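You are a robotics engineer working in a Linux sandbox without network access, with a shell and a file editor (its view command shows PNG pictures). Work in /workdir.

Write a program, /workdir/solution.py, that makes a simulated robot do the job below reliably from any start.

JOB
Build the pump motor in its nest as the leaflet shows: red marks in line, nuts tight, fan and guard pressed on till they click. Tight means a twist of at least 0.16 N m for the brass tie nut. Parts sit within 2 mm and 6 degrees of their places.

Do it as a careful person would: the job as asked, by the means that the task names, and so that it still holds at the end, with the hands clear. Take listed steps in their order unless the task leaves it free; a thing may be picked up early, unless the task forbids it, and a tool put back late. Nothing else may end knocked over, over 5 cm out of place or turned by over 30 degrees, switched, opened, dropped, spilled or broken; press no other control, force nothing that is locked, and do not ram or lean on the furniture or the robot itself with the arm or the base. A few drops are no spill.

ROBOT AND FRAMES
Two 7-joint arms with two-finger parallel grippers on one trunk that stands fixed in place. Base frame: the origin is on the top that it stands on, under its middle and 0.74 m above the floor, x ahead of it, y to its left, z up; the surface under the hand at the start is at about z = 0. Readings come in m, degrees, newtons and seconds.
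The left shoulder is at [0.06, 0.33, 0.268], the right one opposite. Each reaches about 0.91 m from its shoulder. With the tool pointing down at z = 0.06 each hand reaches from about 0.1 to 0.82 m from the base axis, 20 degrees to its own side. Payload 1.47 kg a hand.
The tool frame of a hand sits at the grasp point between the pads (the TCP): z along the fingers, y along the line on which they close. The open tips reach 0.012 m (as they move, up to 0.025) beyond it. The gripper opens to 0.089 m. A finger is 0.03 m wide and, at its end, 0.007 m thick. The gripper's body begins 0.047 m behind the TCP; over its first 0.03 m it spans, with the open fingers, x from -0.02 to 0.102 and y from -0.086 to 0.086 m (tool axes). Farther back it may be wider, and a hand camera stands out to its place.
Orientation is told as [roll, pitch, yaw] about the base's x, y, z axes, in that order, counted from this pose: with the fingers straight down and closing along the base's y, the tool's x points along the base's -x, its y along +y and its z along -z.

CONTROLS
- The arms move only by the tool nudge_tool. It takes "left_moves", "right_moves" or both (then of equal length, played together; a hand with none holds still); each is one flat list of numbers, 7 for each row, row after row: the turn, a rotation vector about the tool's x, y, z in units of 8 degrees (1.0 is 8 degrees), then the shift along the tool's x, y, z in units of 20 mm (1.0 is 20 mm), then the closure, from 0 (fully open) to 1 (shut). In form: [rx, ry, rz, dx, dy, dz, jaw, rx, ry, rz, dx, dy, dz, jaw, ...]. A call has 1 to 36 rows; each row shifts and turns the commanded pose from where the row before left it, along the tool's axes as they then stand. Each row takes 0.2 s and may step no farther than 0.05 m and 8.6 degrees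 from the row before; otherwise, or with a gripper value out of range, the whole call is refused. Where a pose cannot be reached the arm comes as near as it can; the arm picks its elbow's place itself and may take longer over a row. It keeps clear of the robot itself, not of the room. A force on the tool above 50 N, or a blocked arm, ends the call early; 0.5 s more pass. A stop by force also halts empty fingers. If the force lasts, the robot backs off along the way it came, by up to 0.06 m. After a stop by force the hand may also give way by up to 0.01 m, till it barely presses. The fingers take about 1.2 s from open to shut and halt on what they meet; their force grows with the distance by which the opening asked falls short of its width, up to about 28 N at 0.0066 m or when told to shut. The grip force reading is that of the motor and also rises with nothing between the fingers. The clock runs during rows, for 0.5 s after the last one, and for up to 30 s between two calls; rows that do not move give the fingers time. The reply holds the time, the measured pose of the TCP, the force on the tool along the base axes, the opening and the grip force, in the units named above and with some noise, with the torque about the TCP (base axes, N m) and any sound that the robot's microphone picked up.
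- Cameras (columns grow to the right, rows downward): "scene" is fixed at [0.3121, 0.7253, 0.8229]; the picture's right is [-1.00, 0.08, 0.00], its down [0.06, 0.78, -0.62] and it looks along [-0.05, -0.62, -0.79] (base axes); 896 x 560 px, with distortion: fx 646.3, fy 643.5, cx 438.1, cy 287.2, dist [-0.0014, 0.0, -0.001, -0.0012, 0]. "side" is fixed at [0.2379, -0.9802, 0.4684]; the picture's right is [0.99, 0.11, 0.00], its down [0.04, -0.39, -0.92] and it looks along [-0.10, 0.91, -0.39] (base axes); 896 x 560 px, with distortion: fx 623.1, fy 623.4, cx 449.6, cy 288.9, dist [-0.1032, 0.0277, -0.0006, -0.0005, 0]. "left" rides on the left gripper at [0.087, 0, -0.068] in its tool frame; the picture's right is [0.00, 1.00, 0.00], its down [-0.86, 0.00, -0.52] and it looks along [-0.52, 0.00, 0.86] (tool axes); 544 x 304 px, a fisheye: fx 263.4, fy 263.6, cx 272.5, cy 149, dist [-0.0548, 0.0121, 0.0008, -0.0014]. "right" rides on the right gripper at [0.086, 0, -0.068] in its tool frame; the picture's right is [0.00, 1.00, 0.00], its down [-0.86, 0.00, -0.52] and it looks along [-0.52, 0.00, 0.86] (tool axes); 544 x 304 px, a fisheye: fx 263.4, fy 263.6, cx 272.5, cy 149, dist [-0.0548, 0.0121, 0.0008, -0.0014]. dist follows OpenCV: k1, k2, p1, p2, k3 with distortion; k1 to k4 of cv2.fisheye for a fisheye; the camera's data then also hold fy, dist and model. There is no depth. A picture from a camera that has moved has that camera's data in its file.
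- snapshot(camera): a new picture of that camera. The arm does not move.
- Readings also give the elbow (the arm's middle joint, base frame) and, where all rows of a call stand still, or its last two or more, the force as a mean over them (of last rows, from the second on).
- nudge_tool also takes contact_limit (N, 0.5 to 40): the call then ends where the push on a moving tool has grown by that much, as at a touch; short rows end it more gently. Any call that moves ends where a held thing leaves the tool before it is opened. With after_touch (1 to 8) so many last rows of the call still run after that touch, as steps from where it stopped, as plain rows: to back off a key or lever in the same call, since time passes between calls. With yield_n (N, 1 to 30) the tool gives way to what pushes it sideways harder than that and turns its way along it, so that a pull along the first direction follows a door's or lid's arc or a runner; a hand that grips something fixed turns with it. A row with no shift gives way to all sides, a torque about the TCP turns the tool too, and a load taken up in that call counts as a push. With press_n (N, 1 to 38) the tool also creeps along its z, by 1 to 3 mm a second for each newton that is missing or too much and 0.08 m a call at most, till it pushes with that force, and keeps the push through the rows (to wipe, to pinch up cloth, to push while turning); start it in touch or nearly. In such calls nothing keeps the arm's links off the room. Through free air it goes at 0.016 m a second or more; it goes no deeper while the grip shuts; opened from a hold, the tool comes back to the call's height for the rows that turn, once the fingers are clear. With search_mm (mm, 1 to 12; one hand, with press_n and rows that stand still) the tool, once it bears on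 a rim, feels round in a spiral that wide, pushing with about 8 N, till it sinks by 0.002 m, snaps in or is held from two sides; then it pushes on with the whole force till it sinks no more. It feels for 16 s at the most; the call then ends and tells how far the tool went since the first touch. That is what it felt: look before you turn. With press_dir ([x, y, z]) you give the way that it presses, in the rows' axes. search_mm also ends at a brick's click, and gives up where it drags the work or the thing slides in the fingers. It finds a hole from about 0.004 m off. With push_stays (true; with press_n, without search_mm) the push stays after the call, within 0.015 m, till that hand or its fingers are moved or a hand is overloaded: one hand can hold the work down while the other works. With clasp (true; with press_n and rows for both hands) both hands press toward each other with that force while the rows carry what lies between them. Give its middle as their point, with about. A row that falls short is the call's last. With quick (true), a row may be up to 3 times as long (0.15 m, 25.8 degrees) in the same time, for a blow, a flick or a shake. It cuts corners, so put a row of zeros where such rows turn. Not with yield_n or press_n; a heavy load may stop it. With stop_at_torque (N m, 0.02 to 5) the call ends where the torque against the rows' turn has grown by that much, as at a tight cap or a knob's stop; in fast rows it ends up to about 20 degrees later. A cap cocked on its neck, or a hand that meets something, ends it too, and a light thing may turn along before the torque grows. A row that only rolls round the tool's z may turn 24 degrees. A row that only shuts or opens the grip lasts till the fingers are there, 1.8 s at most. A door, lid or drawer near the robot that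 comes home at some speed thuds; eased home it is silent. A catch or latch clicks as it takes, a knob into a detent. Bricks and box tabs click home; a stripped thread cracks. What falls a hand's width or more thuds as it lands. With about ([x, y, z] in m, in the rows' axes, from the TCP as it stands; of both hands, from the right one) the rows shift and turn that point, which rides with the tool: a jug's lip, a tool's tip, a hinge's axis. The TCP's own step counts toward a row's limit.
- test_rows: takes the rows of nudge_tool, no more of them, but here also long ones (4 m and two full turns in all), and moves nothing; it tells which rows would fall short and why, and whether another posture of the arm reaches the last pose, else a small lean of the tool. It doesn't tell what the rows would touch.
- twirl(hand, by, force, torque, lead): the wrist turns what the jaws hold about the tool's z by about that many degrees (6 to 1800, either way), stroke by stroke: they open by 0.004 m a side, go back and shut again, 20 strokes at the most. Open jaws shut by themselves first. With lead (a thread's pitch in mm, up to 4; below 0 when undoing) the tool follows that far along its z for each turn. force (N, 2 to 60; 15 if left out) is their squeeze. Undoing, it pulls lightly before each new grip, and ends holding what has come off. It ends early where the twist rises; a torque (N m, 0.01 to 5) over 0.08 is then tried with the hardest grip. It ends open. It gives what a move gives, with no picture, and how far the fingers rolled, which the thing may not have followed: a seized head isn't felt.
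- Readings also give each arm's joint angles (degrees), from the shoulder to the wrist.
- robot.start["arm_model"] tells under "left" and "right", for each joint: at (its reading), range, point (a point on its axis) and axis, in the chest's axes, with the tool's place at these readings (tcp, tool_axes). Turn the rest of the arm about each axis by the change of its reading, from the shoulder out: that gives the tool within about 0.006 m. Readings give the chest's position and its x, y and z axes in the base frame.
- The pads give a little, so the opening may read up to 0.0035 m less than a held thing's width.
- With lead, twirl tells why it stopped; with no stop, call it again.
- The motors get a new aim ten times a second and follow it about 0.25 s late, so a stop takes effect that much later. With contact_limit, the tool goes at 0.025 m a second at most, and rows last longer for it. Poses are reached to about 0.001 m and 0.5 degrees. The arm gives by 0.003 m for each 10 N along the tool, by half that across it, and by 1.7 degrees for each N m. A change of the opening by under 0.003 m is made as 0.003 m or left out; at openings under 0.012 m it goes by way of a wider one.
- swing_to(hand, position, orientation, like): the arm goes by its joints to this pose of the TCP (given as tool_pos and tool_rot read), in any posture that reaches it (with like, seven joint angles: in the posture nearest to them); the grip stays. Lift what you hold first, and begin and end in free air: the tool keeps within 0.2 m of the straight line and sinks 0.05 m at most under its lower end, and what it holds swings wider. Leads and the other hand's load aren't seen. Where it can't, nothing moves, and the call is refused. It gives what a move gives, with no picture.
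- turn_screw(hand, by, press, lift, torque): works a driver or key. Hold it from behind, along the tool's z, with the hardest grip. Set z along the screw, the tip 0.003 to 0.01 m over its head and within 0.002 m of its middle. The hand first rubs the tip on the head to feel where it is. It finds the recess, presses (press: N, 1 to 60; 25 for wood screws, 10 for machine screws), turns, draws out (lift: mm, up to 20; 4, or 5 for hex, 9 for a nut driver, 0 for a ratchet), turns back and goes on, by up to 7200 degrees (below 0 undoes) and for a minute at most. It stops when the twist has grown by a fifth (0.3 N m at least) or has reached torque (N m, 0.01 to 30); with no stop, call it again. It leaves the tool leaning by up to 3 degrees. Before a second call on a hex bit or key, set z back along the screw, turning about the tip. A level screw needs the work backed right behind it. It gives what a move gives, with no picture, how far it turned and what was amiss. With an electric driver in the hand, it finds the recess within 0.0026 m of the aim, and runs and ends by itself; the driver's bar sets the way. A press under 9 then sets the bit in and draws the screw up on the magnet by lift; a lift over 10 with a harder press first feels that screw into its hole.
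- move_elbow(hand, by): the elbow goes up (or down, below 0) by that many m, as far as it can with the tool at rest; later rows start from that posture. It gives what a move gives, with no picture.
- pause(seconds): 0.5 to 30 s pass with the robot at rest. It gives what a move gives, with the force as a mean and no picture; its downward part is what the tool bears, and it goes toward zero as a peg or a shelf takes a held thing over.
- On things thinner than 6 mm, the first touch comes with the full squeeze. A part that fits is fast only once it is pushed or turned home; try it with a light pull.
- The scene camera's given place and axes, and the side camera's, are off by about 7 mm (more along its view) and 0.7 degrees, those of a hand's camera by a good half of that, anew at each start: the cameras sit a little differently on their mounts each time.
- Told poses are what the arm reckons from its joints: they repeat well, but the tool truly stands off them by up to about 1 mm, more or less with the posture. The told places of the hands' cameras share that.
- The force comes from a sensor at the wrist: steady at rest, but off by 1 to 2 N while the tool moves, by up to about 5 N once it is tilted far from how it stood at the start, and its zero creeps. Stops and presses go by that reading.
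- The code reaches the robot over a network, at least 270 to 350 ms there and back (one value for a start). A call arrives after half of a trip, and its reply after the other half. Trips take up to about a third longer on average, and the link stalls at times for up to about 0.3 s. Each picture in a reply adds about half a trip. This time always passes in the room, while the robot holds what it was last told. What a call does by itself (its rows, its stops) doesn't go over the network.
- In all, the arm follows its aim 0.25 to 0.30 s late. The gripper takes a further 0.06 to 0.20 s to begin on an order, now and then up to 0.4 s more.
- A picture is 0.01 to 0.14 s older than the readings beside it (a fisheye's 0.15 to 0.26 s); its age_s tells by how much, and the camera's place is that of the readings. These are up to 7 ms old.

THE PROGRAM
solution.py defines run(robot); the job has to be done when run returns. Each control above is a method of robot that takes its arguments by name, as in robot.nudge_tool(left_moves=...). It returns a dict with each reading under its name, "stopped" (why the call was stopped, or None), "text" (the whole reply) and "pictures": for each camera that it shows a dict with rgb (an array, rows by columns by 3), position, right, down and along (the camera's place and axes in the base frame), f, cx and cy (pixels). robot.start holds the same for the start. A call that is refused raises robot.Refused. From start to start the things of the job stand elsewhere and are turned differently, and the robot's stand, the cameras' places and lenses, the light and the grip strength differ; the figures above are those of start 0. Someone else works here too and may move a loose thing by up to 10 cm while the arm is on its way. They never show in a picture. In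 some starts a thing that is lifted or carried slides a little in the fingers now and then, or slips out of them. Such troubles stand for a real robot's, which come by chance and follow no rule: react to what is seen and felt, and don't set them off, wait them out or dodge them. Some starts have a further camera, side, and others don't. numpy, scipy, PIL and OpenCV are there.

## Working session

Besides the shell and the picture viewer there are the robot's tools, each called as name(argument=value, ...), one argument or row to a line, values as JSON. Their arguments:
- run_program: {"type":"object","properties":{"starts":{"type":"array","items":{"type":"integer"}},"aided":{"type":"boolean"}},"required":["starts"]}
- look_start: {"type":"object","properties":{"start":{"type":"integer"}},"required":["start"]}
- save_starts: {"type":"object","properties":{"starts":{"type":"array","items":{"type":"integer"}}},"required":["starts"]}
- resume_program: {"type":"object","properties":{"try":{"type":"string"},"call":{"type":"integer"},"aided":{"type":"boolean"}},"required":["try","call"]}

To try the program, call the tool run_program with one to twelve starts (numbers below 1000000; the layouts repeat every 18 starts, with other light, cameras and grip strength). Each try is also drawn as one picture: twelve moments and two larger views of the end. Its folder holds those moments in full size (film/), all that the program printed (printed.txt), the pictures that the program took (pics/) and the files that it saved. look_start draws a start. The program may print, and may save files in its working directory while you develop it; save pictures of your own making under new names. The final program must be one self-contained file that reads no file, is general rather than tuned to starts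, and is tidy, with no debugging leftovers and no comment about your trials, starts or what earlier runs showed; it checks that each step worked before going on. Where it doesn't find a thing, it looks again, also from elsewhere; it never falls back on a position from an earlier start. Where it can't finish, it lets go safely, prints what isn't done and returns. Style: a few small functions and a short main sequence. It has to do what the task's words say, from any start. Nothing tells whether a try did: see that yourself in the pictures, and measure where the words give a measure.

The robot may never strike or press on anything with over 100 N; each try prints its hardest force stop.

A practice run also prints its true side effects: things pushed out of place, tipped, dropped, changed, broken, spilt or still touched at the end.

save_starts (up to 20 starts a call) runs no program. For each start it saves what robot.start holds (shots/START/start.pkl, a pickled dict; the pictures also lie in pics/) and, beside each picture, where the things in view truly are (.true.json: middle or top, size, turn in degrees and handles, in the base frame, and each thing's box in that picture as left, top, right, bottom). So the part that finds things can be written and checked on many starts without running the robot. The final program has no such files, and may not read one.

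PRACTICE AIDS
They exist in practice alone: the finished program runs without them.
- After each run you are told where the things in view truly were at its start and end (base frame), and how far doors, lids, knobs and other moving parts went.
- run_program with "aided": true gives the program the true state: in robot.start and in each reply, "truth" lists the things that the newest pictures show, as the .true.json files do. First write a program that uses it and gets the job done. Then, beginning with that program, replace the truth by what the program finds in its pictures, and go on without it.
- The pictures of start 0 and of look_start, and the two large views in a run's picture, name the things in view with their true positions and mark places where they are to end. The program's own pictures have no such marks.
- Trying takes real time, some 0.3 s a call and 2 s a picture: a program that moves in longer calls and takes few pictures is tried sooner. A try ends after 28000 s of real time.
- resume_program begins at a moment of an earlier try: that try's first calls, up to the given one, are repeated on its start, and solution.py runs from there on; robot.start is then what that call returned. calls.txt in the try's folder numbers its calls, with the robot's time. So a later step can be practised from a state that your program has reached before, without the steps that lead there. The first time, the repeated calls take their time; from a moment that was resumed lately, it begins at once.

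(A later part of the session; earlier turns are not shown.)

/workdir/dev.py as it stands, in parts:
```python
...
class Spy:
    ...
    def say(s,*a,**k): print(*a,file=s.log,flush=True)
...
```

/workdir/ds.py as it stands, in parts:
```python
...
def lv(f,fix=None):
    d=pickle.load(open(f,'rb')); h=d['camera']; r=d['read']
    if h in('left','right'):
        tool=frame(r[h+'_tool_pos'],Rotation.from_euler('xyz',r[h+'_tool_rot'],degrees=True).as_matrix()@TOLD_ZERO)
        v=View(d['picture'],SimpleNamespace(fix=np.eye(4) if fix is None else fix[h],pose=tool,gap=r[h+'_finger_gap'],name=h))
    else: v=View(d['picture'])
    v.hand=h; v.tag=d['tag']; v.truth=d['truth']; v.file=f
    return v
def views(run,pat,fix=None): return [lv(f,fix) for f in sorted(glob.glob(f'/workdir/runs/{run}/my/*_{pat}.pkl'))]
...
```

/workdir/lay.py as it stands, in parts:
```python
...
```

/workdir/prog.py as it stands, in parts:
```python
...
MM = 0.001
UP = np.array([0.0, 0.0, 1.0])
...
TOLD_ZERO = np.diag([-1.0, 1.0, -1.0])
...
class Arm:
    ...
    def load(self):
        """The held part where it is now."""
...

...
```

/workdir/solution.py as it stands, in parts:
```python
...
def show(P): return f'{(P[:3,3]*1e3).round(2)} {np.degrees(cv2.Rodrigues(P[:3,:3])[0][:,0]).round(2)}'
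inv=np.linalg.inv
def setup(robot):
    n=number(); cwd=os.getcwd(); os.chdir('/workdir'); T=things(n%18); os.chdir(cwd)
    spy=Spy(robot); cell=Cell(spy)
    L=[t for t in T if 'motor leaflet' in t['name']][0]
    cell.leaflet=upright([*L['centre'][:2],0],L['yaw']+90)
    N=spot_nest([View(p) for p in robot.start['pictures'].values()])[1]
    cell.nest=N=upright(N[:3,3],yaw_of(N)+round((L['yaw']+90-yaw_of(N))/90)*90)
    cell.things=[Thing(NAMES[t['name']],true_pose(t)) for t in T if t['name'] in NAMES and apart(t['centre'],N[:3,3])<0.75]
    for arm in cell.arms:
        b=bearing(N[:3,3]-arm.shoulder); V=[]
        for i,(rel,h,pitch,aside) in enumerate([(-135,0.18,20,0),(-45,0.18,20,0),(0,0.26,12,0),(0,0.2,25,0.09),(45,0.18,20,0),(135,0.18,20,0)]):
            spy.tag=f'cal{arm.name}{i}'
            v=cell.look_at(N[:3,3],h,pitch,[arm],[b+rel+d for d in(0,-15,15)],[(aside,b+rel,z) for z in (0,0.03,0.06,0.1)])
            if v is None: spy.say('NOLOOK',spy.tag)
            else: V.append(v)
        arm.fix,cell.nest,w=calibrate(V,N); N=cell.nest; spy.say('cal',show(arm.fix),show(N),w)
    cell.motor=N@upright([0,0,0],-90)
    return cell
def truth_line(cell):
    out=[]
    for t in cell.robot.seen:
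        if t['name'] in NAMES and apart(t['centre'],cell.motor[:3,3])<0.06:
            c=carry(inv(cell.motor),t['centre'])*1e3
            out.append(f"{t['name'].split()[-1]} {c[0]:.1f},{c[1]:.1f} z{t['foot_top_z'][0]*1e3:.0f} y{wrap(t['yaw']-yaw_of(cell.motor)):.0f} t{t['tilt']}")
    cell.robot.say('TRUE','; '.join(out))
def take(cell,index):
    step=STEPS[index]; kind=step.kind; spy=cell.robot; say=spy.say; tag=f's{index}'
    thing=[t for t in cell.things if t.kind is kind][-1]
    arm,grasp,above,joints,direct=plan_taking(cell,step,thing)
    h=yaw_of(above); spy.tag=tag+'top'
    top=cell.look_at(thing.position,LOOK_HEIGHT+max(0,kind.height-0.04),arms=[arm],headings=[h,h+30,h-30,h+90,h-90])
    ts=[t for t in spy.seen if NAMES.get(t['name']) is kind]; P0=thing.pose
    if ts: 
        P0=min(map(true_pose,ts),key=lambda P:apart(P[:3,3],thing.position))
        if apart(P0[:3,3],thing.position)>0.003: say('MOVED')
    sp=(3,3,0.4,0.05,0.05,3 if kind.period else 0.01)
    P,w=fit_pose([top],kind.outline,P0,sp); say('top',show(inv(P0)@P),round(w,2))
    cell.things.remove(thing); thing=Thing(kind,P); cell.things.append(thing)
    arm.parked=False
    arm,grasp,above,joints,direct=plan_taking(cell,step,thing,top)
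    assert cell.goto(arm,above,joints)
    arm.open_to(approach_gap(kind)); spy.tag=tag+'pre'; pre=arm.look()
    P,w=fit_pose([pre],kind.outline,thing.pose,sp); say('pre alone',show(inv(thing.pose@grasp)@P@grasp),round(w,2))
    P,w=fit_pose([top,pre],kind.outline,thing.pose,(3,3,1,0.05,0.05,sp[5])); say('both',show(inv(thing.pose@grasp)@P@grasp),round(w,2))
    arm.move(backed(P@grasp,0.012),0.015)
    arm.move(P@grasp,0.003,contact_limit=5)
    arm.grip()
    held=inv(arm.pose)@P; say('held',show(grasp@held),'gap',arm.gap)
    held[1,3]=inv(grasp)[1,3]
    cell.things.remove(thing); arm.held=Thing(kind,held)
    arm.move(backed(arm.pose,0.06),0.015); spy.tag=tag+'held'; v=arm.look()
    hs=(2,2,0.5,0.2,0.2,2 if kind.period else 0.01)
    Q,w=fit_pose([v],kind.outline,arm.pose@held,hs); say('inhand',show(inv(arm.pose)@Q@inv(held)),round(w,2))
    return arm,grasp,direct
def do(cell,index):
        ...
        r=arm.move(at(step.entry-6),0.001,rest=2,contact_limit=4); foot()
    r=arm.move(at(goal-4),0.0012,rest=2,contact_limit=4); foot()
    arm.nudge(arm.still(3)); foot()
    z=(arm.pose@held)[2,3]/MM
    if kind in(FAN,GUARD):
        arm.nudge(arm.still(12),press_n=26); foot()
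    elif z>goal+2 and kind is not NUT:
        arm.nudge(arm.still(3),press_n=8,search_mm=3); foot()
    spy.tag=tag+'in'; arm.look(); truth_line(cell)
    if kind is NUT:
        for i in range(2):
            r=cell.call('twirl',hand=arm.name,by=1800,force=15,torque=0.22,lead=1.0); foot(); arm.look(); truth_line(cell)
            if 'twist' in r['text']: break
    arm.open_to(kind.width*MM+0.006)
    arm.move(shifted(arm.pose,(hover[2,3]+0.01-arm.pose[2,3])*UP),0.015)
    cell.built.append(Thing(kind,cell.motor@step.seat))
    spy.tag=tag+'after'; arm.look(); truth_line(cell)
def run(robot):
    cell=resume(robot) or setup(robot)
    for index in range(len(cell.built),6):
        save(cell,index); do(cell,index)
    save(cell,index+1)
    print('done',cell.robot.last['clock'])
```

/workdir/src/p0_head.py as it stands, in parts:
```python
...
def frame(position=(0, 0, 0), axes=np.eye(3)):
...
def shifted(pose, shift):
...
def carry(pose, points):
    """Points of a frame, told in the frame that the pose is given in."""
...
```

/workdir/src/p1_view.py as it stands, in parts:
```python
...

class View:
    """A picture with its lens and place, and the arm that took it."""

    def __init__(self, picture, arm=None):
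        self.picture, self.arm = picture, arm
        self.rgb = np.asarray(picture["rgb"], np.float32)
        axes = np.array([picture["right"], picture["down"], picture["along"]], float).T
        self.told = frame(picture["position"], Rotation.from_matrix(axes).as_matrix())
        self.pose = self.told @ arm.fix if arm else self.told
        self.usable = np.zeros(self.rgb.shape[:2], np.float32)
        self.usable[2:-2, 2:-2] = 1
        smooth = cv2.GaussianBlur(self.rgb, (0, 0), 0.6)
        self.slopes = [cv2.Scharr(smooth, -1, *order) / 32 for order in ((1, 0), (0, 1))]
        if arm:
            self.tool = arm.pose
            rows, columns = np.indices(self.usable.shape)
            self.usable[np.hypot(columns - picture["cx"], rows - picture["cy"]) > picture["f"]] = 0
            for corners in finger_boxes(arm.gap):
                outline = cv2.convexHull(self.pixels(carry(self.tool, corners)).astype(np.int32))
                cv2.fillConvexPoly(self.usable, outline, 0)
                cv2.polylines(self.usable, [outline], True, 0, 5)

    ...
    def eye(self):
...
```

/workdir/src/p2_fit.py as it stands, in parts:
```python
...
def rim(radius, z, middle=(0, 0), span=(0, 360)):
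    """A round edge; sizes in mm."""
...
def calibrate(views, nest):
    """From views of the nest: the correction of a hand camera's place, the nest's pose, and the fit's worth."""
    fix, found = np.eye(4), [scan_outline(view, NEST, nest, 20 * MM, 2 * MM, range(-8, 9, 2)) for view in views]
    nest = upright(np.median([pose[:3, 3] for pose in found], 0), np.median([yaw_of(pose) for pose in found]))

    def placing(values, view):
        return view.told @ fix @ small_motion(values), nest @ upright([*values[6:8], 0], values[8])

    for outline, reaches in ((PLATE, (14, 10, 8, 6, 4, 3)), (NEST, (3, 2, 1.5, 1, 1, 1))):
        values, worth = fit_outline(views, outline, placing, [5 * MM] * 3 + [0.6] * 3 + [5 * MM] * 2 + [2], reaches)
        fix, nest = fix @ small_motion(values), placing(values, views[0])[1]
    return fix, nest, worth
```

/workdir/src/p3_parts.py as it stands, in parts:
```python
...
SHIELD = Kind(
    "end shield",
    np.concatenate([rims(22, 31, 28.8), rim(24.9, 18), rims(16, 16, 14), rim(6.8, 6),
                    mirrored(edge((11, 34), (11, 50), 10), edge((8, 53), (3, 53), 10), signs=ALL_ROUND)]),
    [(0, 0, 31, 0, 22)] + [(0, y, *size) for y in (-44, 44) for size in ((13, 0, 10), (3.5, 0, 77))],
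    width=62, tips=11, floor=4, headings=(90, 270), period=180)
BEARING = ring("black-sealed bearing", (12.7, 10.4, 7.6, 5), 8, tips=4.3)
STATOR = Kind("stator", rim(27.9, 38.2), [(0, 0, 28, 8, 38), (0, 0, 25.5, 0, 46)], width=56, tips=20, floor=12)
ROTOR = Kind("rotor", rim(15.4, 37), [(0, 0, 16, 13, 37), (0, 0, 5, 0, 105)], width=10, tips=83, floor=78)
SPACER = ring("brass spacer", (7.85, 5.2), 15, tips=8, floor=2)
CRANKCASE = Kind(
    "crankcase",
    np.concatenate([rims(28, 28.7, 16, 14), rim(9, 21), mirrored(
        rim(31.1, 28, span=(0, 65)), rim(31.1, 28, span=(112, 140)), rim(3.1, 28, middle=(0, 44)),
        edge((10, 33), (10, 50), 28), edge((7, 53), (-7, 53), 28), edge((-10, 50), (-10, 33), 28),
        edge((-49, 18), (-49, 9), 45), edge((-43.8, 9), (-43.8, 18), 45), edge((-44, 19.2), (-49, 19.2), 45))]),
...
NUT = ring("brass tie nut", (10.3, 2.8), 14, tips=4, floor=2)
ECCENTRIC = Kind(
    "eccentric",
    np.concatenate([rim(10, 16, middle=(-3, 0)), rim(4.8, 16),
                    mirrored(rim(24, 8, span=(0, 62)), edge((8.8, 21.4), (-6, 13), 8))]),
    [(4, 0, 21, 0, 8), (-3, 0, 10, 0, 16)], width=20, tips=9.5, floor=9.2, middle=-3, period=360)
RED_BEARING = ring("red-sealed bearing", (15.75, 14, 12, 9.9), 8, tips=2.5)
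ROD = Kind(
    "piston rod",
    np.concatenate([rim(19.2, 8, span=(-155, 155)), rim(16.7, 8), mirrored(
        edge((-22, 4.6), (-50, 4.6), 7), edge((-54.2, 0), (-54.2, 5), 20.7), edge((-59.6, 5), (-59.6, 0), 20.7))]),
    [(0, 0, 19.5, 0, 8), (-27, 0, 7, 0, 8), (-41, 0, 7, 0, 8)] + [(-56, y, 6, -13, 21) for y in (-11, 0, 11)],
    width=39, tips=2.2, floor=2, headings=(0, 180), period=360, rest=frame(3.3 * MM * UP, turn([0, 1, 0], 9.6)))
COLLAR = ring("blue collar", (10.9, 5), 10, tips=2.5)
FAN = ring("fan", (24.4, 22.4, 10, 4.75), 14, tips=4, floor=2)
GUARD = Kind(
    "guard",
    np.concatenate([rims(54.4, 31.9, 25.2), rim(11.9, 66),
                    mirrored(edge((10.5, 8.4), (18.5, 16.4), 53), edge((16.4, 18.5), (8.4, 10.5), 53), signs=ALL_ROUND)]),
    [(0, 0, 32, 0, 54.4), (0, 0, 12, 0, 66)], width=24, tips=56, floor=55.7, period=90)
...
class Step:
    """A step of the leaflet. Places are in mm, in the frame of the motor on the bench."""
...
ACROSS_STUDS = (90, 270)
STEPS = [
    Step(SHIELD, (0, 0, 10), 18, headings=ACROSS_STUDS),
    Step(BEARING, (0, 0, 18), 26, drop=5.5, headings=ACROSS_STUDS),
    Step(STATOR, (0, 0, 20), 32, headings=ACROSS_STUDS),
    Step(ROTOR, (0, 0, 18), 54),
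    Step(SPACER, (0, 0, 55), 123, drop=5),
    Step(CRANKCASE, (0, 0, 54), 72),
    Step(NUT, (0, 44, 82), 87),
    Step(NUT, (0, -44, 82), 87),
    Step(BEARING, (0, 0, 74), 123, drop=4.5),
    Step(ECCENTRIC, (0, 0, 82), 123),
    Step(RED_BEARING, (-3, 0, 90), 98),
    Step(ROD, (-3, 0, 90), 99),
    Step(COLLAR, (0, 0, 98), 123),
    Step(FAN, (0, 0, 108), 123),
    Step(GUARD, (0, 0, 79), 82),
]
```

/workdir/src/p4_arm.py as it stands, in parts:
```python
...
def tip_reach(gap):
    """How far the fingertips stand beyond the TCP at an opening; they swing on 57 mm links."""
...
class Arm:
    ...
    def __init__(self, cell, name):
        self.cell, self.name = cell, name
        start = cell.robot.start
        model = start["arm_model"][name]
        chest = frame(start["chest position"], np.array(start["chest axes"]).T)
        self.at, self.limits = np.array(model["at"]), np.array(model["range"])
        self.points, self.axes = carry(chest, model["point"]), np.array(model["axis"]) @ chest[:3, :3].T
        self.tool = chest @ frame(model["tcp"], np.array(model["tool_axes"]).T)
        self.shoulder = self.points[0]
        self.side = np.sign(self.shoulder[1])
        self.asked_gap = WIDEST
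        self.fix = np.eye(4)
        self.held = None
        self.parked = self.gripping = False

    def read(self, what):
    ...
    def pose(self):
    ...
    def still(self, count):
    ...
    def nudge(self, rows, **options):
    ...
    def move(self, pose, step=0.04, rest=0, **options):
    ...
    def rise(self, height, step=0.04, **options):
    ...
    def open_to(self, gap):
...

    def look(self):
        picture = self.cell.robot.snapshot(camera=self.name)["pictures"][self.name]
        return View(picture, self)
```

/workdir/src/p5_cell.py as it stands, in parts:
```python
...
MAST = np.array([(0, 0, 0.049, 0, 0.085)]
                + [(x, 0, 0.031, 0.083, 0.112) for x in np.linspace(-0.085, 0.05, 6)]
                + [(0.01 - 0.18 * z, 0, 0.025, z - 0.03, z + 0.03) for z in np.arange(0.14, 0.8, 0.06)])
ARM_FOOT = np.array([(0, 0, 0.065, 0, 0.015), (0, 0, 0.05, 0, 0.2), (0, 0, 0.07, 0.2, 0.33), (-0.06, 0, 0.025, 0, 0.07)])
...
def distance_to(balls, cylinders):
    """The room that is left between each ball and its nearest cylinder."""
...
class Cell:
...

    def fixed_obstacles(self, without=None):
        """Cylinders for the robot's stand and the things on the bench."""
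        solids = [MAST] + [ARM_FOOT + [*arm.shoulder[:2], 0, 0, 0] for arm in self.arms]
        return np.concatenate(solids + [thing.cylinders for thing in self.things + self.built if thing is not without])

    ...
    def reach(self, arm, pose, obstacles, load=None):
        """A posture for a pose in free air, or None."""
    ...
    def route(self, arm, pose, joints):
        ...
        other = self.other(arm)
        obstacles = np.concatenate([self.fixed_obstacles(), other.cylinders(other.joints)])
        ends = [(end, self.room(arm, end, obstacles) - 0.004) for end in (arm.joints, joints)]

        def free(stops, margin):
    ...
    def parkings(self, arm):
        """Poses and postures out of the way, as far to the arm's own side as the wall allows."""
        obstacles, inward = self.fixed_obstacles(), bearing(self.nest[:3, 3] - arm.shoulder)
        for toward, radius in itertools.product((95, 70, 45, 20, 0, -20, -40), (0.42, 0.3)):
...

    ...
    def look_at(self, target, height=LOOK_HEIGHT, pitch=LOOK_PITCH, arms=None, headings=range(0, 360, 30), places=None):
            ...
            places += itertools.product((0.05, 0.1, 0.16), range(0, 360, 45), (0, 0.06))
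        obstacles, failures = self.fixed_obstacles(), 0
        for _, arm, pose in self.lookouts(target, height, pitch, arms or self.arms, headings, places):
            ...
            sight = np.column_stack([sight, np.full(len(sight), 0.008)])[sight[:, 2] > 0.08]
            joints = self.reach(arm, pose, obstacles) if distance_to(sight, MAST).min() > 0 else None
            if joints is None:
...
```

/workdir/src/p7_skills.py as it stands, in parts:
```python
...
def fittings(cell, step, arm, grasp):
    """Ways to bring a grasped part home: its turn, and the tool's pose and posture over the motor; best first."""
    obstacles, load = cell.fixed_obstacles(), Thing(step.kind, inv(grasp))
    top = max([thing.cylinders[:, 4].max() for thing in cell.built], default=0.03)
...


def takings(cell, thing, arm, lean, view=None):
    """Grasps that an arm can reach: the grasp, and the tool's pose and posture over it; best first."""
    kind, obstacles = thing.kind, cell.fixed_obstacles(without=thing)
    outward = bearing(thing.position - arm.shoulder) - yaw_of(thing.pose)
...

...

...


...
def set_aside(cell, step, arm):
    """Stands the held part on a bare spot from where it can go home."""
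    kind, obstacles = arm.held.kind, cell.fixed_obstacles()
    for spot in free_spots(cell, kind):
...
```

View /workdir/runs/011_start17/film.png

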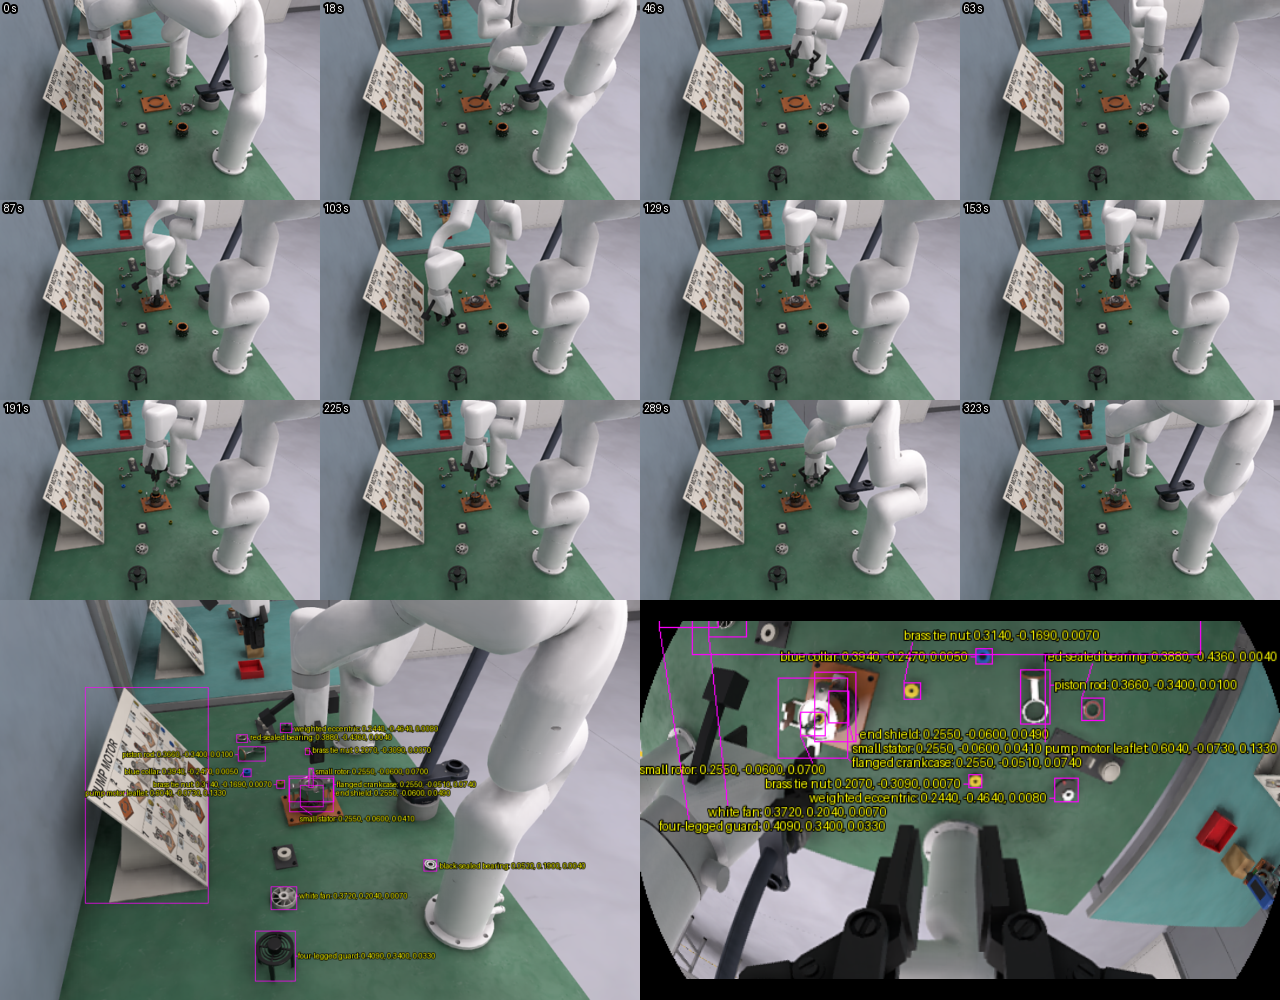

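```bash
cd /workdir; cat > t_set.py <<'E'
from ds import *
for f in sorted(glob.glob('runs/011_start17/my/0*.pkl'))[:50]:
    v=lv(f); d=pickle.load(open(f,'rb'))
    e=v.told[:3,3]-carry(v.tool,[0.0872,0,-0.068]); 
    print(v.tag,v.hand,(e*1e3).round(2),(v.tool[:3,3]*1e3).round(0),np.round(d['read'][v.hand+'_joint angles']))
E
python t_set.py; python - <<'E'
import pickle,numpy as np,sys
sys.path.insert(0,'/workdir')
from ds import *
for k in (17,0,1,2):
  st=pickle.load(open(f'/workdir/shots/{k}/start.pkl','rb'))
  for h in('left','right'):
    T=frame(st[h+'_tool_pos'],Rotation.from_euler('xyz',st[h+'_tool_rot'],degrees=True).as_matrix()@TOLD_ZERO)
    print(k,h,carry(inv(T),st['pictures'][h]['position'])*1e3)
E
```

```text
calleft0 left [-0.04 -0.02 -0.62] [308. -74.  86.] [  50.   21.    3.  113.   16.   60. -142.]
calleft1 left [-0.22  0.31 -0.42] [254. -12.  86.] [ 55.  -6.   5. 155.  40.  18. -71.]
calleft2 left [-0.4   0.46 -0.52] [219.  -6. 175.] [ 63. -23.   2. 153.   1.  39.  -1.]
calleft3 left [ 0.    1.15 -0.21] [252. -74. 130.] [ 62.   3.   3. 131.  -0.  45.   0.]
calleft4 left [-0.88  0.51 -0.62] [202. -37.  86.] [ 62.  -6.   8. 155. -38.  18.  70.]
calleft5 left [-0.38 -0.18 -0.53] [ 217. -118.   87.] [ 77.  22.   0. 112. -17.  61. 143.]
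calright0 right [ 0.47 -0.03 -0.23] [231.  -6.  86.] [ 64.   5.   5. 136. -18.  55. 148.]
calright1 right [ 0.1   0.09 -0.02] [196. -54.  86.] [ 70. -18.   2. 163. -34.  35. 107.]
calright2 right [ 0.29 -0.68  0.08] [ 213. -116.  176.] [ 54. -53.   1. 170.   1.  52.  -1.]
calright3 right [ 0.23 -0.75  0.14] [257. -56. 131.] [ 53. -18.   1. 152.   1.  44.  -1.]
calright4 right [ 0.39 -0.5  -0.63] [ 279. -112.   87.] [  37.  -17.   -1.  163.   35.   36. -107.]
calright5 right [ 1.06 -0.19 -0.13] [313. -65.  86.] [  40.    4.   -1.  136.   17.   55. -147.]
s0top right [ 1.47 -0.57 -0.52] [150. -30. 124.] [ 67. -30.   0. 167.  29.  32. -73.]
s0pre right [ 0.41 -0.33 -0.15] [125.  22. 133.] [ 81. -13.  -1. 148.  -0.  45.  53.]
s0held right [0.11 0.09 0.2 ] [125.  22.  92.] [ 79.  -8.   1. 150.   0.  37.  53.]
s0off right [0.4  0.23 0.2 ] [210. -60.  84.] [ 56. -16.   5. 160.   3.  35.  59.]
s0hov right [ 0.14  0.42 -0.1 ] [256. -60.  84.] [ 52. -11.   2. 156.   0.  35.  54.]
s0in right [-0.14 -0.17  0.26] [256. -60.  42.] [ 51.  -3.   2. 157.   1.  26.  54.]
s0after right [ 0.31  0.12 -0.2 ] [256. -60.  94.] [ 51. -13.   3. 155.   1.  37.  54.]
s1top right [ 0.28 -0.5  -0.32] [382.   6.  86.] [ 46.   5.   0. 146.  -2.   9.   3.]
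s1pre right [ 0.17 -0.56  0.05] [425.  48.  68.] [ 45.  23.   1. 115.  -1.  42.   1.]
s1held right [ 0.16 -0.64 -0.  ] [424.  47.  90.] [ 45.  20.   2. 115.  -1.  45.   2.]
s1off right [0.42 0.4  0.25] [211. -60. 139.] [ 55. -25.   6. 156.   4.  48.  58.]
s1hov right [-0.28  0.13  0.05] [256. -60. 138.] [ 51. -19.   3. 152.   1.  47.  53.]
s1in right [ 0.    0.21 -0.1 ] [256. -60.  52.] [ 50.  -5.   4. 156.   1.  28.  54.]
s1after right [0.   0.31 0.6 ] [256. -60. 148.] [ 50. -20.   4. 151.   2.  49.  53.]
s2top right [ 0.87 -1.27 -0.32] [176. 102.  92.] [ 65.   1.  10. 150.  -1.   9.   0.]
s2pre right [ 0.68 -0.57 -0.1 ] [192. 158. 104.] [ 72.  16.   3. 118.  -1.  46.   1.]
s2held right [ 0.59 -0.21  0.55] [192. 158. 102.] [ 71.  16.   4. 119.  -2.  45.   1.]
s2off right [ 0.56  0.66 -0.19] [210. -59. 150.] [ 60. -26.   1. 155.   1.  51.  60.]
s2hov right [0.34 0.42 0.7 ] [256. -60. 151.] [ 56. -21.  -2. 151.  -1.  49.  55.]
s2in right [ 0.22  0.18 -0.05] [257. -59.  64.] [ 55.  -7.  -1. 156.  -1.  31.  55.]
s2after right [0.02 0.18 0.05] [257. -59. 161.] [ 54. -21.  -0. 150.  -0.  51.  54.]
s3top right [ 0.01 -0.15 -0.13] [ 381. -119.  151.] [ 33. -21.   1. 160.  -2.  22.   6.]
s3pre right [ 0.05 -0.21  0.05] [434. -90. 166.] [ 33.  -1.  -0. 128.   0.  52.   3.]
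s3held right [ 0.4  -0.25  0.81] [433. -90. 170.] [ 32.  -1.   0. 128.  -0.  53.   3.]
s3off right [ 0.35 -0.51  0.2 ] [233. -99. 217.] [ 52. -36.   1. 151.   1.  66.  -8.]
s3hov right [ 0.48 -0.68 -0.1 ] [256. -60. 218.] [ 52. -26.   2. 144.   1.  62.  -7.]
s3in right [ 0.28 -0.66  0.05] [256. -59. 128.] [ 51. -18.   3. 153.   2.  45.  -8.]
s3after right [ 0.34 -0.45  0.3 ] [255. -60. 227.] [ 50. -27.   3. 143.   2.  64.  -8.]
s4top right [ 0.26 -0.58 -0.12] [206.  34.  87.] [ 70.  -7.   0. 160.  15.   7. -20.]
s4pre right [ 0.38 -0.84  0.05] [222.  91.  75.] [ 68.  10.   1. 132.  -1.  37.  -6.]
s4held right [ 0.46 -0.49  0.41] [223.  90.  93.] [ 66.   8.   2. 131.  -0.  41.  -6.]
s4off right [0.1  0.22 0.3 ] [233. -99. 178.] [ 54. -34.  -1. 156.  -0.  58.  -6.]
s4hov right [ 0.58 -0.67  0.  ] [255. -59. 178.] [ 54. -23.   0. 148.   0.  55.  -5.]
s4in right [ 0.28 -0.67  0.  ] [255. -60.  90.] [ 53. -12.   1. 155.   0.  36.  -6.]
s4after right [0.14 0.13 0.05] [255. -60. 188.] [ 53. -24.   1. 147.   1.  57.  -6.]
s5top left [ 0.14  0.02 -0.52] [ 189. -212.   91.] [  68.   33.    3.   94.   17.   64. -130.]
s5pre left [-0.51 -0.26 -0.25] [ 122. -198.   96.] [ 83.  21.   0. 112.  -0.  47. 162.]
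s5held left [-0.04 -0.44 -0.6 ] [ 122. -198.   94.] [ 83.  21.   0. 113.  -0.  46. 162.]
17 left [ 86.8181   0.0487 -67.4486]
17 right [ 86.    0.1 -68.3]
0 left [ 86.4821   0.3181 -67.6506]
0 right [ 86.6     -0.4811 -68.1009]
1 left [ 86.4  -0.3 -67.6]
1 right [ 87.       0.7189 -68.0988]
2 left [ 86.3     -0.0506 -67.7   ]
2 right [ 87.2   0.5 -68. ]
```

```bash
cd /workdir
python - <<'E'
s=open('src/p1_view.py').read()
s=s.replace('''        axes = np.array([picture["right"], picture["down"], picture["along"]], float).T
        self.told = frame(picture["position"], Rotation.from_matrix(axes).as_matrix())
        self.pose = self.told @ arm.fix if arm else self.told
''','''        self.pose = arm.pose @ arm.mount if arm else told_place(picture)
''').replace('''class View:''','''def told_place(picture):
    axes = np.array([picture["right"], picture["down"], picture["along"]], float).T
    return frame(picture["position"], Rotation.from_matrix(axes).as_matrix())


class View:''')
open('src/p1_view.py','w').write(s)
s=open('src/p2_fit.py').read()
s=s.replace('''the correction of a hand camera's place, the nest's pose''','''a hand camera's true place on the hand, the nest's pose''')
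s=s.replace("    fix, found = np.eye(4), [scan","    mount = views[0].arm.mount\n    found = [scan").replace("view.told @ fix @ small_motion","view.tool @ mount @ small_motion").replace("fix, nest = fix @ small","mount, nest = mount @ small").replace("return fix, nest, worth","return mount, nest, worth")
open('src/p2_fit.py','w').write(s)
s=open('src/p4_arm.py').read()
s=s.replace("        self.fix = np.eye(4)\n",'''        self.mount = inv(self.pose) @ told_place(start["pictures"][name])\n''')
s=s.replace('''    def look(self):
''','''    def look(self, settled=False):
        """A picture from the hand's camera, once the arm has come to rest."""
        if not settled:
            self.nudge(self.still(1))
''')
open('src/p4_arm.py','w').write(s)
s=open('src/p3_parts.py').read()
s=s.replace('rim(15.4, 37), [(0, 0, 16, 13, 37)','rim(15.15, 39), [(0, 0, 16, 13, 39)')
a=s.index('STEPS = [')
s=s[:a]+'''STEPS = [
    Step(SHIELD, (0, 0, 10), 18, headings=ACROSS_STUDS),
    Step(BEARING, (0, 0, 21), 26, drop=1, headings=ACROSS_STUDS),
    Step(STATOR, (0, 0, 18), 32, headings=ACROSS_STUDS),
    Step(ROTOR, (0, 0, 17), 54),
    Step(SPACER, (0, 0, 56), 122, drop=2),
    Step(CRANKCASE, (0, 0, 51), 72),
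    Step(NUT, (0, 44, 79), 87),
    Step(NUT, (0, -44, 79), 87),
    Step(BEARING, (0, 0, 74), 122, drop=1),
    Step(ECCENTRIC, (0, 0, 82), 122),
    Step(RED_BEARING, (-3, 0, 90), 98),
    Step(ROD, (-3, 0, 90), 99),
    Step(COLLAR, (0, 0, 98), 122),
    Step(FAN, (0, 0, 108), 122),
    Step(GUARD, (0, 0, 76), 82),
]
'''
open('src/p3_parts.py','w').write(s)
s=open('src/p5_cell.py').read()
s=s.replace('''    def fixed_obstacles(self, without=None):
        """Cylinders for the robot's stand and the things on the bench."""
        solids = [MAST] + [ARM_FOOT + [*arm.shoulder[:2], 0, 0, 0] for arm in self.arms]
''','''    def fixed_obstacles(self, arm=None, without=None):
        """Cylinders for the things on the bench and for the robot's stand, as wide as an arm has to shun it."""
        solids = [MAST] + [ARM_FOOT + [*each.shoulder[:2], 0.015 if each is arm else 0.04, 0, 0] for each in self.arms]
''')
s=s.replace("[self.fixed_obstacles(), other","[self.fixed_obstacles(arm), other").replace("obstacles, inward = self.fixed_obstacles()","obstacles, inward = self.fixed_obstacles(arm)")
s=s.replace("obstacles, failures = self.fixed_obstacles(), 0","obstacles, failures = {arm: self.fixed_obstacles(arm) for arm in self.arms}, 0").replace("self.reach(arm, pose, obstacles) if distance_to(sight","self.reach(arm, pose, obstacles[arm]) if distance_to(sight")
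open('src/p5_cell.py','w').write(s)
s=open('src/p7_skills.py').read()
s=s.replace("obstacles, load = cell.fixed_obstacles()","obstacles, load = cell.fixed_obstacles(arm)").replace("cell.fixed_obstacles(without=thing)","cell.fixed_obstacles(arm, without=thing)").replace("arm.held.kind, cell.fixed_obstacles()","arm.held.kind, cell.fixed_obstacles(arm)")
open('src/p7_skills.py','w').write(s)
s=open('solution.py').read()
s=s.replace("arm.fix,cell.nest,w=","m0=arm.mount; arm.mount,cell.nest,w=").replace("show(arm.fix)","show(inv(m0)@arm.mount)").replace("pre=arm.look()","pre=arm.look(True)").replace("range(len(cell.built),6)","range(len(cell.built),15)")
s=s.replace("spy.tag=tag+'in'; arm.look(); truth_line(cell)","spy.tag=tag+'in'; arm.look(True); truth_line(cell)")
s=s.replace('''    arm.open_to(kind.width*MM+0.006)
''','''    arm.open_to(kind.width*MM+0.006)
    if kind is BEARING:
        p=arm.pose; arm.rise(0.012); arm.open_to(0.0125); arm.move(shifted(p,0.006*UP),0.002); arm.nudge(arm.still(10),press_n=22); say('tips z',arm.pose[2,3]-tip_reach(arm.gap)); arm.look(True); truth_line(cell); arm.rise(0.01)
''')
s=s.replace("            out.append(f\"{t['name'].split()[-1]}","            out.append(f\"{t['name'].split()[-1][:4]}")
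open('solution.py','w').write(s)
s=open('ds.py').read()
s=s.replace("SimpleNamespace(fix=np.eye(4) if fix is None else fix[h],","SimpleNamespace(mount=fix[h+'_mount'] if fix and h+'_mount' in fix else inv(tool)@told_place(d['picture'])@(np.eye(4) if fix is None else fix[h]),")
open('ds.py','w').write(s)
E
sh build.sh; sed -i 's/solution.calibrate=.*/solution.calibrate=lambda V,N:(V[0].arm.mount,N,1)/' /tmp/t3.py; python /tmp/t3.py 17 9 1 6
```

```text
17 setup 1.4 20 0: shie r; bear r*10; stat r; roto r; spac r; cran l*10; nut r; nut l*10; bear r; ecce r*10; bear r; rod r*10; coll r; fan l; guar l; 0.6
9 setup 1.4 22 0: shie r; bear l*20; stat l; roto l; spac r; cran r; nut r; nut r; bear NONE; ecce l; bear r; rod r; coll r; fan r; guar r; 0.5
1 setup 1.6 23 1: shie l; bear r; stat r; roto r*20; spac r*10; cran l; nut r; nut r; bear r; ecce r*10; bear r*10; rod r; coll r; fan l; guar l; 0.6
6 setup 1.5 18 0: shie r; bear r; stat r; roto r; spac r; cran r*20; nut r; nut r; bear r; ecce r*20; bear l*10; rod r; coll l*10; fan r; guar l; 0.8
```

run_program(
  starts=[17,1,6],
  aided=true,
)

```text
start 17: the program ran to its end; ended at 1325 s after 697 calls; force stops 0; side effects: none; picture: runs/012_start17/film.png
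truly, at the start (base frame, m): end shield middle [0.124, 0.022, 0.039], turned 117.0 degrees; black-sealed bearing middle [0.052, 0.19, 0.004], turned 51.0 degrees; black-sealed bearing middle [0.423, 0.047, 0.004], turned -170.0 degrees; small stator middle [0.191, 0.158, 0.023], turned -48.0 degrees; small rotor middle [0.432, -0.09, 0.053], turned -91.0 degrees; brass spacer middle [0.221, 0.09, 0.008], turned -46.0 degrees; flanged crankcase middle [0.123, -0.199, 0.023], turned -11.0 degrees; weighted eccentric middle [0.244, -0.464, 0.008], turned 44.0 degrees; red-sealed bearing middle [0.388, -0.436, 0.004], turned 141.0 degrees; piston rod middle [0.366, -0.34, 0.01], turned -152.0 degrees; blue collar middle [0.394, -0.247, 0.005], turned -2.0 degrees; brass tie nut middle [0.314, -0.169, 0.007], turned 115.0 degrees; brass tie nut middle [0.207, -0.309, 0.007], turned 61.0 degrees; white fan middle [0.372, 0.204, 0.007], turned -129.0 degrees; four-legged guard middle [0.409, 0.34, 0.033], turned 114.0 degrees; pump motor leaflet middle [0.604, -0.073, 0.133], turned -92.0 degrees
truly, at the end (base frame, m): end shield middle [0.255, -0.06, 0.049], turned 90.0 degrees; black-sealed bearing middle [0.256, -0.061, 0.076], turned -142.0 degrees; black-sealed bearing middle [0.255, -0.06, 0.025], turned 144.0 degrees; small stator middle [0.256, -0.061, 0.041], turned -123.0 degrees; small rotor middle [0.256, -0.06, 0.07], turned -58.0 degrees; brass spacer middle [0.255, -0.06, 0.064], turned -58.0 degrees; flanged crankcase middle [0.256, -0.052, 0.074], turned -90.0 degrees; weighted eccentric middle [0.256, -0.065, 0.088], turned -91.0 degrees; red-sealed bearing middle [0.256, -0.058, 0.092], turned -146.0 degrees; piston rod middle [0.256, -0.039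, 0.092], turned -90.0 degrees; blue collar middle [0.256, -0.061, 0.101], turned 44.0 degrees; brass tie nut middle [0.211, -0.06, 0.086], turned -46.0 degrees; brass tie nut middle [0.299, -0.06, 0.086], turned -158.0 degrees; white fan middle [0.256, -0.061, 0.113], turned -165.0 degrees; four-legged guard middle [0.256, -0.061, 0.107], turned 91.0 degrees; pump motor leaflet middle [0.604, -0.073, 0.133], turned -92.0 degrees
done 1324.1

start 1: the program crashed; ended at 105 s after 63 calls; force stops 0; side effects: none; picture: runs/012_start1/film.png
truly, at the start (base frame, m): end shield middle [0.136, -0.109, 0.039], turned 138.0 degrees; black-sealed bearing middle [0.39, -0.119, 0.004], turned -132.0 degrees; black-sealed bearing middle [0.273, -0.042, 0.004], turned -135.0 degrees; small stator middle [0.232, 0.218, 0.023], turned -81.0 degrees; small rotor middle [0.09, -0.22, 0.053], turned -150.0 degrees; brass spacer middle [0.096, 0.184, 0.008], turned 104.0 degrees; flanged crankcase middle [0.24, -0.274, 0.023], turned -82.0 degrees; weighted eccentric middle [0.232, -0.509, 0.008], turned -56.0 degrees; red-sealed bearing middle [0.105, -0.566, 0.004], turned 89.0 degrees; piston rod middle [0.355, -0.32, 0.01], turned -93.0 degrees; blue collar middle [0.421, -0.437, 0.005], turned -86.0 degrees; brass tie nut middle [0.426, -0.675, 0.007], turned -150.0 degrees; brass tie nut middle [0.366, -0.181, 0.007], turned -158.0 degrees; white fan middle [0.369, 0.277, 0.007], turned 91.0 degrees; four-legged guard middle [0.469, 0.138, 0.033], turned 179.0 degrees; pump motor leaflet middle [0.582, -0.221, 0.133], turned -89.0 degrees
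truly, at the end (base frame, m): end shield middle [0.148, -0.098, 0.039], turned 165.0 degrees; black-sealed bearing middle [0.39, -0.119, 0.004], turned -132.0 degrees; black-sealed bearing middle [0.273, -0.042, 0.004], turned -135.0 degrees; small stator middle [0.232, 0.218, 0.023], turned -81.0 degrees; small rotor middle [0.09, -0.22, 0.053], turned -150.0 degrees; brass spacer middle [0.096, 0.184, 0.008], turned 104.0 degrees; flanged crankcase middle [0.24, -0.274, 0.023], turned -82.0 degrees; weighted eccentric middle [0.232, -0.509, 0.008], turned -56.0 degrees; red-sealed bearing middle [0.105, -0.566, 0.004], turned 89.0 degrees; piston rod middle [0.355, -0.32, 0.01], turned -93.0 degrees; blue collar middle [0.421, -0.437, 0.005], turned -86.0 degrees; brass tie nut middle [0.426, -0.675, 0.007], turned -150.0 degrees; brass tie nut middle [0.366, -0.181, 0.007], turned -158.0 degrees; white fan middle [0.369, 0.277, 0.007], turned 91.0 degrees; four-legged guard middle [0.469, 0.138, 0.033], turned 179.0 degrees; pump motor leaflet middle [0.582, -0.221, 0.133], turned -89.0 degrees
Traceback (most recent call last):
  File "solution.py", line 111, in run
    save(cell,index); do(cell,index)
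                      ~~^^^^^^^^^^^^
  File "solution.py", line 74, in do
    assert cell.goto(arm,hover,joints)
           ~~~~~~~~~^^^^^^^^^^^^^^^^^^
AssertionError

start 6: the program ran to its end; ended at 1184 s after 669 calls; force stops 0; side effects: none; picture: runs/012_start6/film.png
truly, at the start (base frame, m): end shield middle [0.386, -0.185, 0.039], turned 148.0 degrees; black-sealed bearing middle [0.193, 0.216, 0.004], turned -19.0 degrees; black-sealed bearing middle [0.137, 0.006, 0.004], turned 131.0 degrees; small stator middle [0.229, 0.062, 0.023], turned -173.0 degrees; small rotor middle [0.288, -0.266, 0.053], turned -180.0 degrees; brass spacer middle [0.301, 0.306, 0.008], turned 55.0 degrees; flanged crankcase middle [0.029, -0.155, 0.023], turned 73.0 degrees; weighted eccentric middle [0.204, -0.44, 0.008], turned -85.0 degrees; red-sealed bearing middle [0.146, -0.223, 0.004], turned -26.0 degrees; piston rod middle [0.301, -0.371, 0.01], turned -7.0 degrees; blue collar middle [0.223, -0.309, 0.005], turned -65.0 degrees; brass tie nut middle [0.234, -0.597, 0.007], turned -121.0 degrees; brass tie nut middle [0.449, -0.296, 0.007], turned -75.0 degrees; white fan middle [0.319, 0.155, 0.007], turned -73.0 degrees; four-legged guard middle [0.443, 0.329, 0.033], turned -122.0 degrees; pump motor leaflet middle [0.595, -0.046, 0.133], turned -82.0 degrees
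truly, at the end (base frame, m): end shield middle [0.256, -0.111, 0.049], turned 91.0 degrees; black-sealed bearing middle [0.256, -0.111, 0.076], turned -44.0 degrees; black-sealed bearing middle [0.255, -0.11, 0.025], turned 89.0 degrees; small stator middle [0.256, -0.111, 0.041], turned 128.0 degrees; small rotor middle [0.256, -0.111, 0.07], turned -126.0 degrees; brass spacer middle [0.256, -0.111, 0.064], turned 52.0 degrees; flanged crankcase middle [0.256, -0.102, 0.074], turned -89.0 degrees; weighted eccentric middle [0.256, -0.115, 0.088], turned -87.0 degrees; red-sealed bearing middle [0.256, -0.108, 0.092], turned -135.0 degrees; piston rod middle [0.256, -0.089, 0.092], turned -90.0 degrees; blue collar middle [0.256, -0.111, 0.101], turned -95.0 degrees; brass tie nut middle [0.221, -0.606, 0.011], turned -56.0 degrees; brass tie nut middle [0.3, -0.11, 0.085], turned 129.0 degrees; white fan middle [0.256, -0.111, 0.113], turned -104.0 degrees; four-legged guard middle [0.256, -0.111, 0.107], turned -179.0 degrees; pump motor leaflet middle [0.595, -0.046, 0.133], turned -82.0 degrees
done 1182.9
```

```bash
cd /workdir; cat > lg.sh <<'E'
# usage: lg.sh run fromstep tostep
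sed -n "/^== $2 at/,/^== $3 at/p" runs/$1/log.txt | grep -v ' snap ' | grep -v ' swing [lr]  p.*\] $' | sed 's/stopped in row \([0-9]*\) ([a-z]* hand): the force on the tool changed by as much as was asked; the commanded pose now lies on the row.s line, as far along as the tool got/TOUCH \1/; s/^TRUE .*; \([^;]*;[^;]*\)$/TRUE \1/' | cut -c1-${4:-420}
E
sh lg.sh 012_start17 1 2 | tail -16; sh lg.sh 012_start17 6 7 | tail -28
```

```text
   foot [-0.09  0.59  1.45] [-0.2   0.4  -0.05] M [0.0, -0.02, -0.01]
101 152.3 nudge r  p[255.8 -60.1 52.2] r[0.0 -0.1 -179.9] F[-0.24 -0.12 0.22] g26.0  
   foot [-0.09  0.59  1.45] [-0.2   0.4   0.05] M [0.01, -0.01, 0.0]
TRUE shie -0.0,1.1 z10 y180 t0; bear -0.0,1.1 z22 y-126 t0
103 154.6 nudge r  p[255.8 -60.1 52.1] r[0.0 -0.1 -179.9] F[-0.22 -0.07 0.05] g31.6  
104 155.7 nudge r  p[255.2 -60.6 63.9] r[0.0 -0.1 -180.0] F[0.0 -0.1 -0.2] g31.6  
105 157.2 nudge r  p[255.2 -60.5 63.8] r[0.0 -0.1 -180.0] F[0.02 -0.1 -0.11] g12.7  
106 158.7 nudge r  p[255.5 -60.2 57.9] r[0.0 -0.1 -180.0] F[0.1 -0.1 -0.1] g12.7  
107 161.5 nudge r press_n=22 p[256.6 -58.5 53.9] r[0.1 0.1 -179.9] F[-5.03 -3.86 19.04] g13.6  
tips z 0.028625356517131245
TRUE shie -0.0,1.1 z10 y180 t0; bear -0.0,1.1 z21 y-126 t0
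109 163.1 nudge r  p[255.8 -60.1 55.0] r[0.1 0.0 -179.9] F[-0.2 -0.1 -0.2] g11.6  stopped in row 1 (right hand): the held thing left the tool; the commanded pose is now the measured one
110 165.4 nudge r  p[255.2 -60.5 148.6] r[0.1 0.1 -180.0] F[0.1 0.2 -0.1] g11.6  
111 166.4 nudge r  p[255.2 -60.4 148.2] r[0.1 0.0 -179.9] F[-0.09 -0.03 -0.24] g11.6  
TRUE shie -0.0,1.1 z10 y180 t0; bear -0.0,1.1 z21 y-126 t0
== 2 at call 112
inhand [-0.05  0.34 -0.13] [-0.01 -0.02 -0.  ] 0.93
motor [ 0.17 -0.12 -0.13] [0.   0.   0.73] in tool [0.09 0.19 0.13] 0.27
325 511.0 nudge l  p[298.9 -60.4 173.1] r[-0.1 0.0 120.0] F[0.4 0.3 -0.6] g20.9  
326 512.1 nudge l  p[298.5 -60.4 172.8] r[-0.1 0.0 120.1] F[0.36 0.32 -0.66] g20.9  
inhand [-0.04  0.34 -0.13] [-0.01 -0.02 -0.  ] 0.92
motor [-0.18  0.4  -0.13] [-0.   -0.    1.83] in tool [ 0.04 -0.43  0.13] 0.31
TRUE cran -9.1,-1.8 z51 y3 t0; nut 1.1,44.1 z143 y89 t0
328 514.4 nudge l  p[298.6 -59.1 122.7] r[0.2 0.1 121.1] F[0.5 0.2 -0.6] g20.9  
329 515.9 nudge l  p[298.3 -60.6 120.7] r[-0.1 -0.2 121.1] F[0.4 0.21 -0.8] g20.9  
   foot [ 0.8  -0.6  11.98] [ 0.02  0.36 -0.07] M [-0.05, 0.06, 0.0]
330 518.2 nudge l contact=4 p[299.0 -59.6 116.4] r[-0.1 -0.3 121.1] F[0.2 0.9 0.2] g20.9  TOUCH 7
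   foot [-0.23  0.09  7.68] [-0.03  0.45 -0.07] M [0.01, 0.08, -0.01]
331 519.6 nudge l  p[299.0 -59.7 116.5] r[-0.1 -0.3 121.1] F[0.15 0.97 0.02] g20.9  
   foot [-0.13  0.09  7.78] [-0.03  0.45 -0.07] M [0.01, 0.06, -0.01]
TRUE cran -9.1,-1.8 z51 y2 t0; nut 0.1,45.1 z86 y90 t0
333 582.4 twirl l by=1800 force=15 torque=0.22 lead=1.0 p[298.9 -59.4 113.7] r[0.9 0.1 -39.0] F[0.65 0.52 -0.27] g32.1  fingers rolled: 1060.0 | strokes: 7
   foot [-0.31  0.59  4.98] [  -0.73    0.87 -160.17] M [-0.06, 0.1, 0.0]
334 584.0 nudge l  p[298.9 -59.4 113.7] r[0.9 0.1 -39.0] F[0.71 0.48 -0.25] g20.9  
TRUE cran -8.0,0.2 z51 y1 t0; nut 0.1,44.1 z81 y110 t0
336 644.6 twirl l by=1800 force=15 torque=0.22 lead=1.0 p[299.7 -58.6 110.2] r[0.2 -0.2 -39.1] F[0.62 0.5 -0.1] g32.1  fingers rolled: 900.0 | strokes: 6
   foot [-0.71  1.28  1.48] [   0.24    0.38 -160.27] M [-0.07, 0.09, -0.01]
337 646.2 nudge l  p[299.7 -58.6 110.2] r[0.2 -0.2 -39.1] F[0.62 0.46 -0.05] g20.9  
TRUE cran -9.0,1.2 z51 y1 t0; nut -0.9,45.1 z79 y-67 t0
339 648.0 nudge l  p[299.7 -58.6 110.2] r[0.2 -0.2 -39.1] F[0.65 0.48 -0.11] g26.7  
340 649.9 nudge l  p[300.6 -58.6 183.7] r[0.1 -0.2 -39.1] F[0.7 0.5 -0.3] g26.7  
341 650.9 nudge l  p[300.6 -58.9 183.6] r[0.1 -0.2 -39.1] F[0.67 0.4 -0.26] g26.7  
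TRUE cran -9.0,1.2 z51 y1 t0; nut -0.9,45.1 z79 y-67 t0
== 7 at call 342
```

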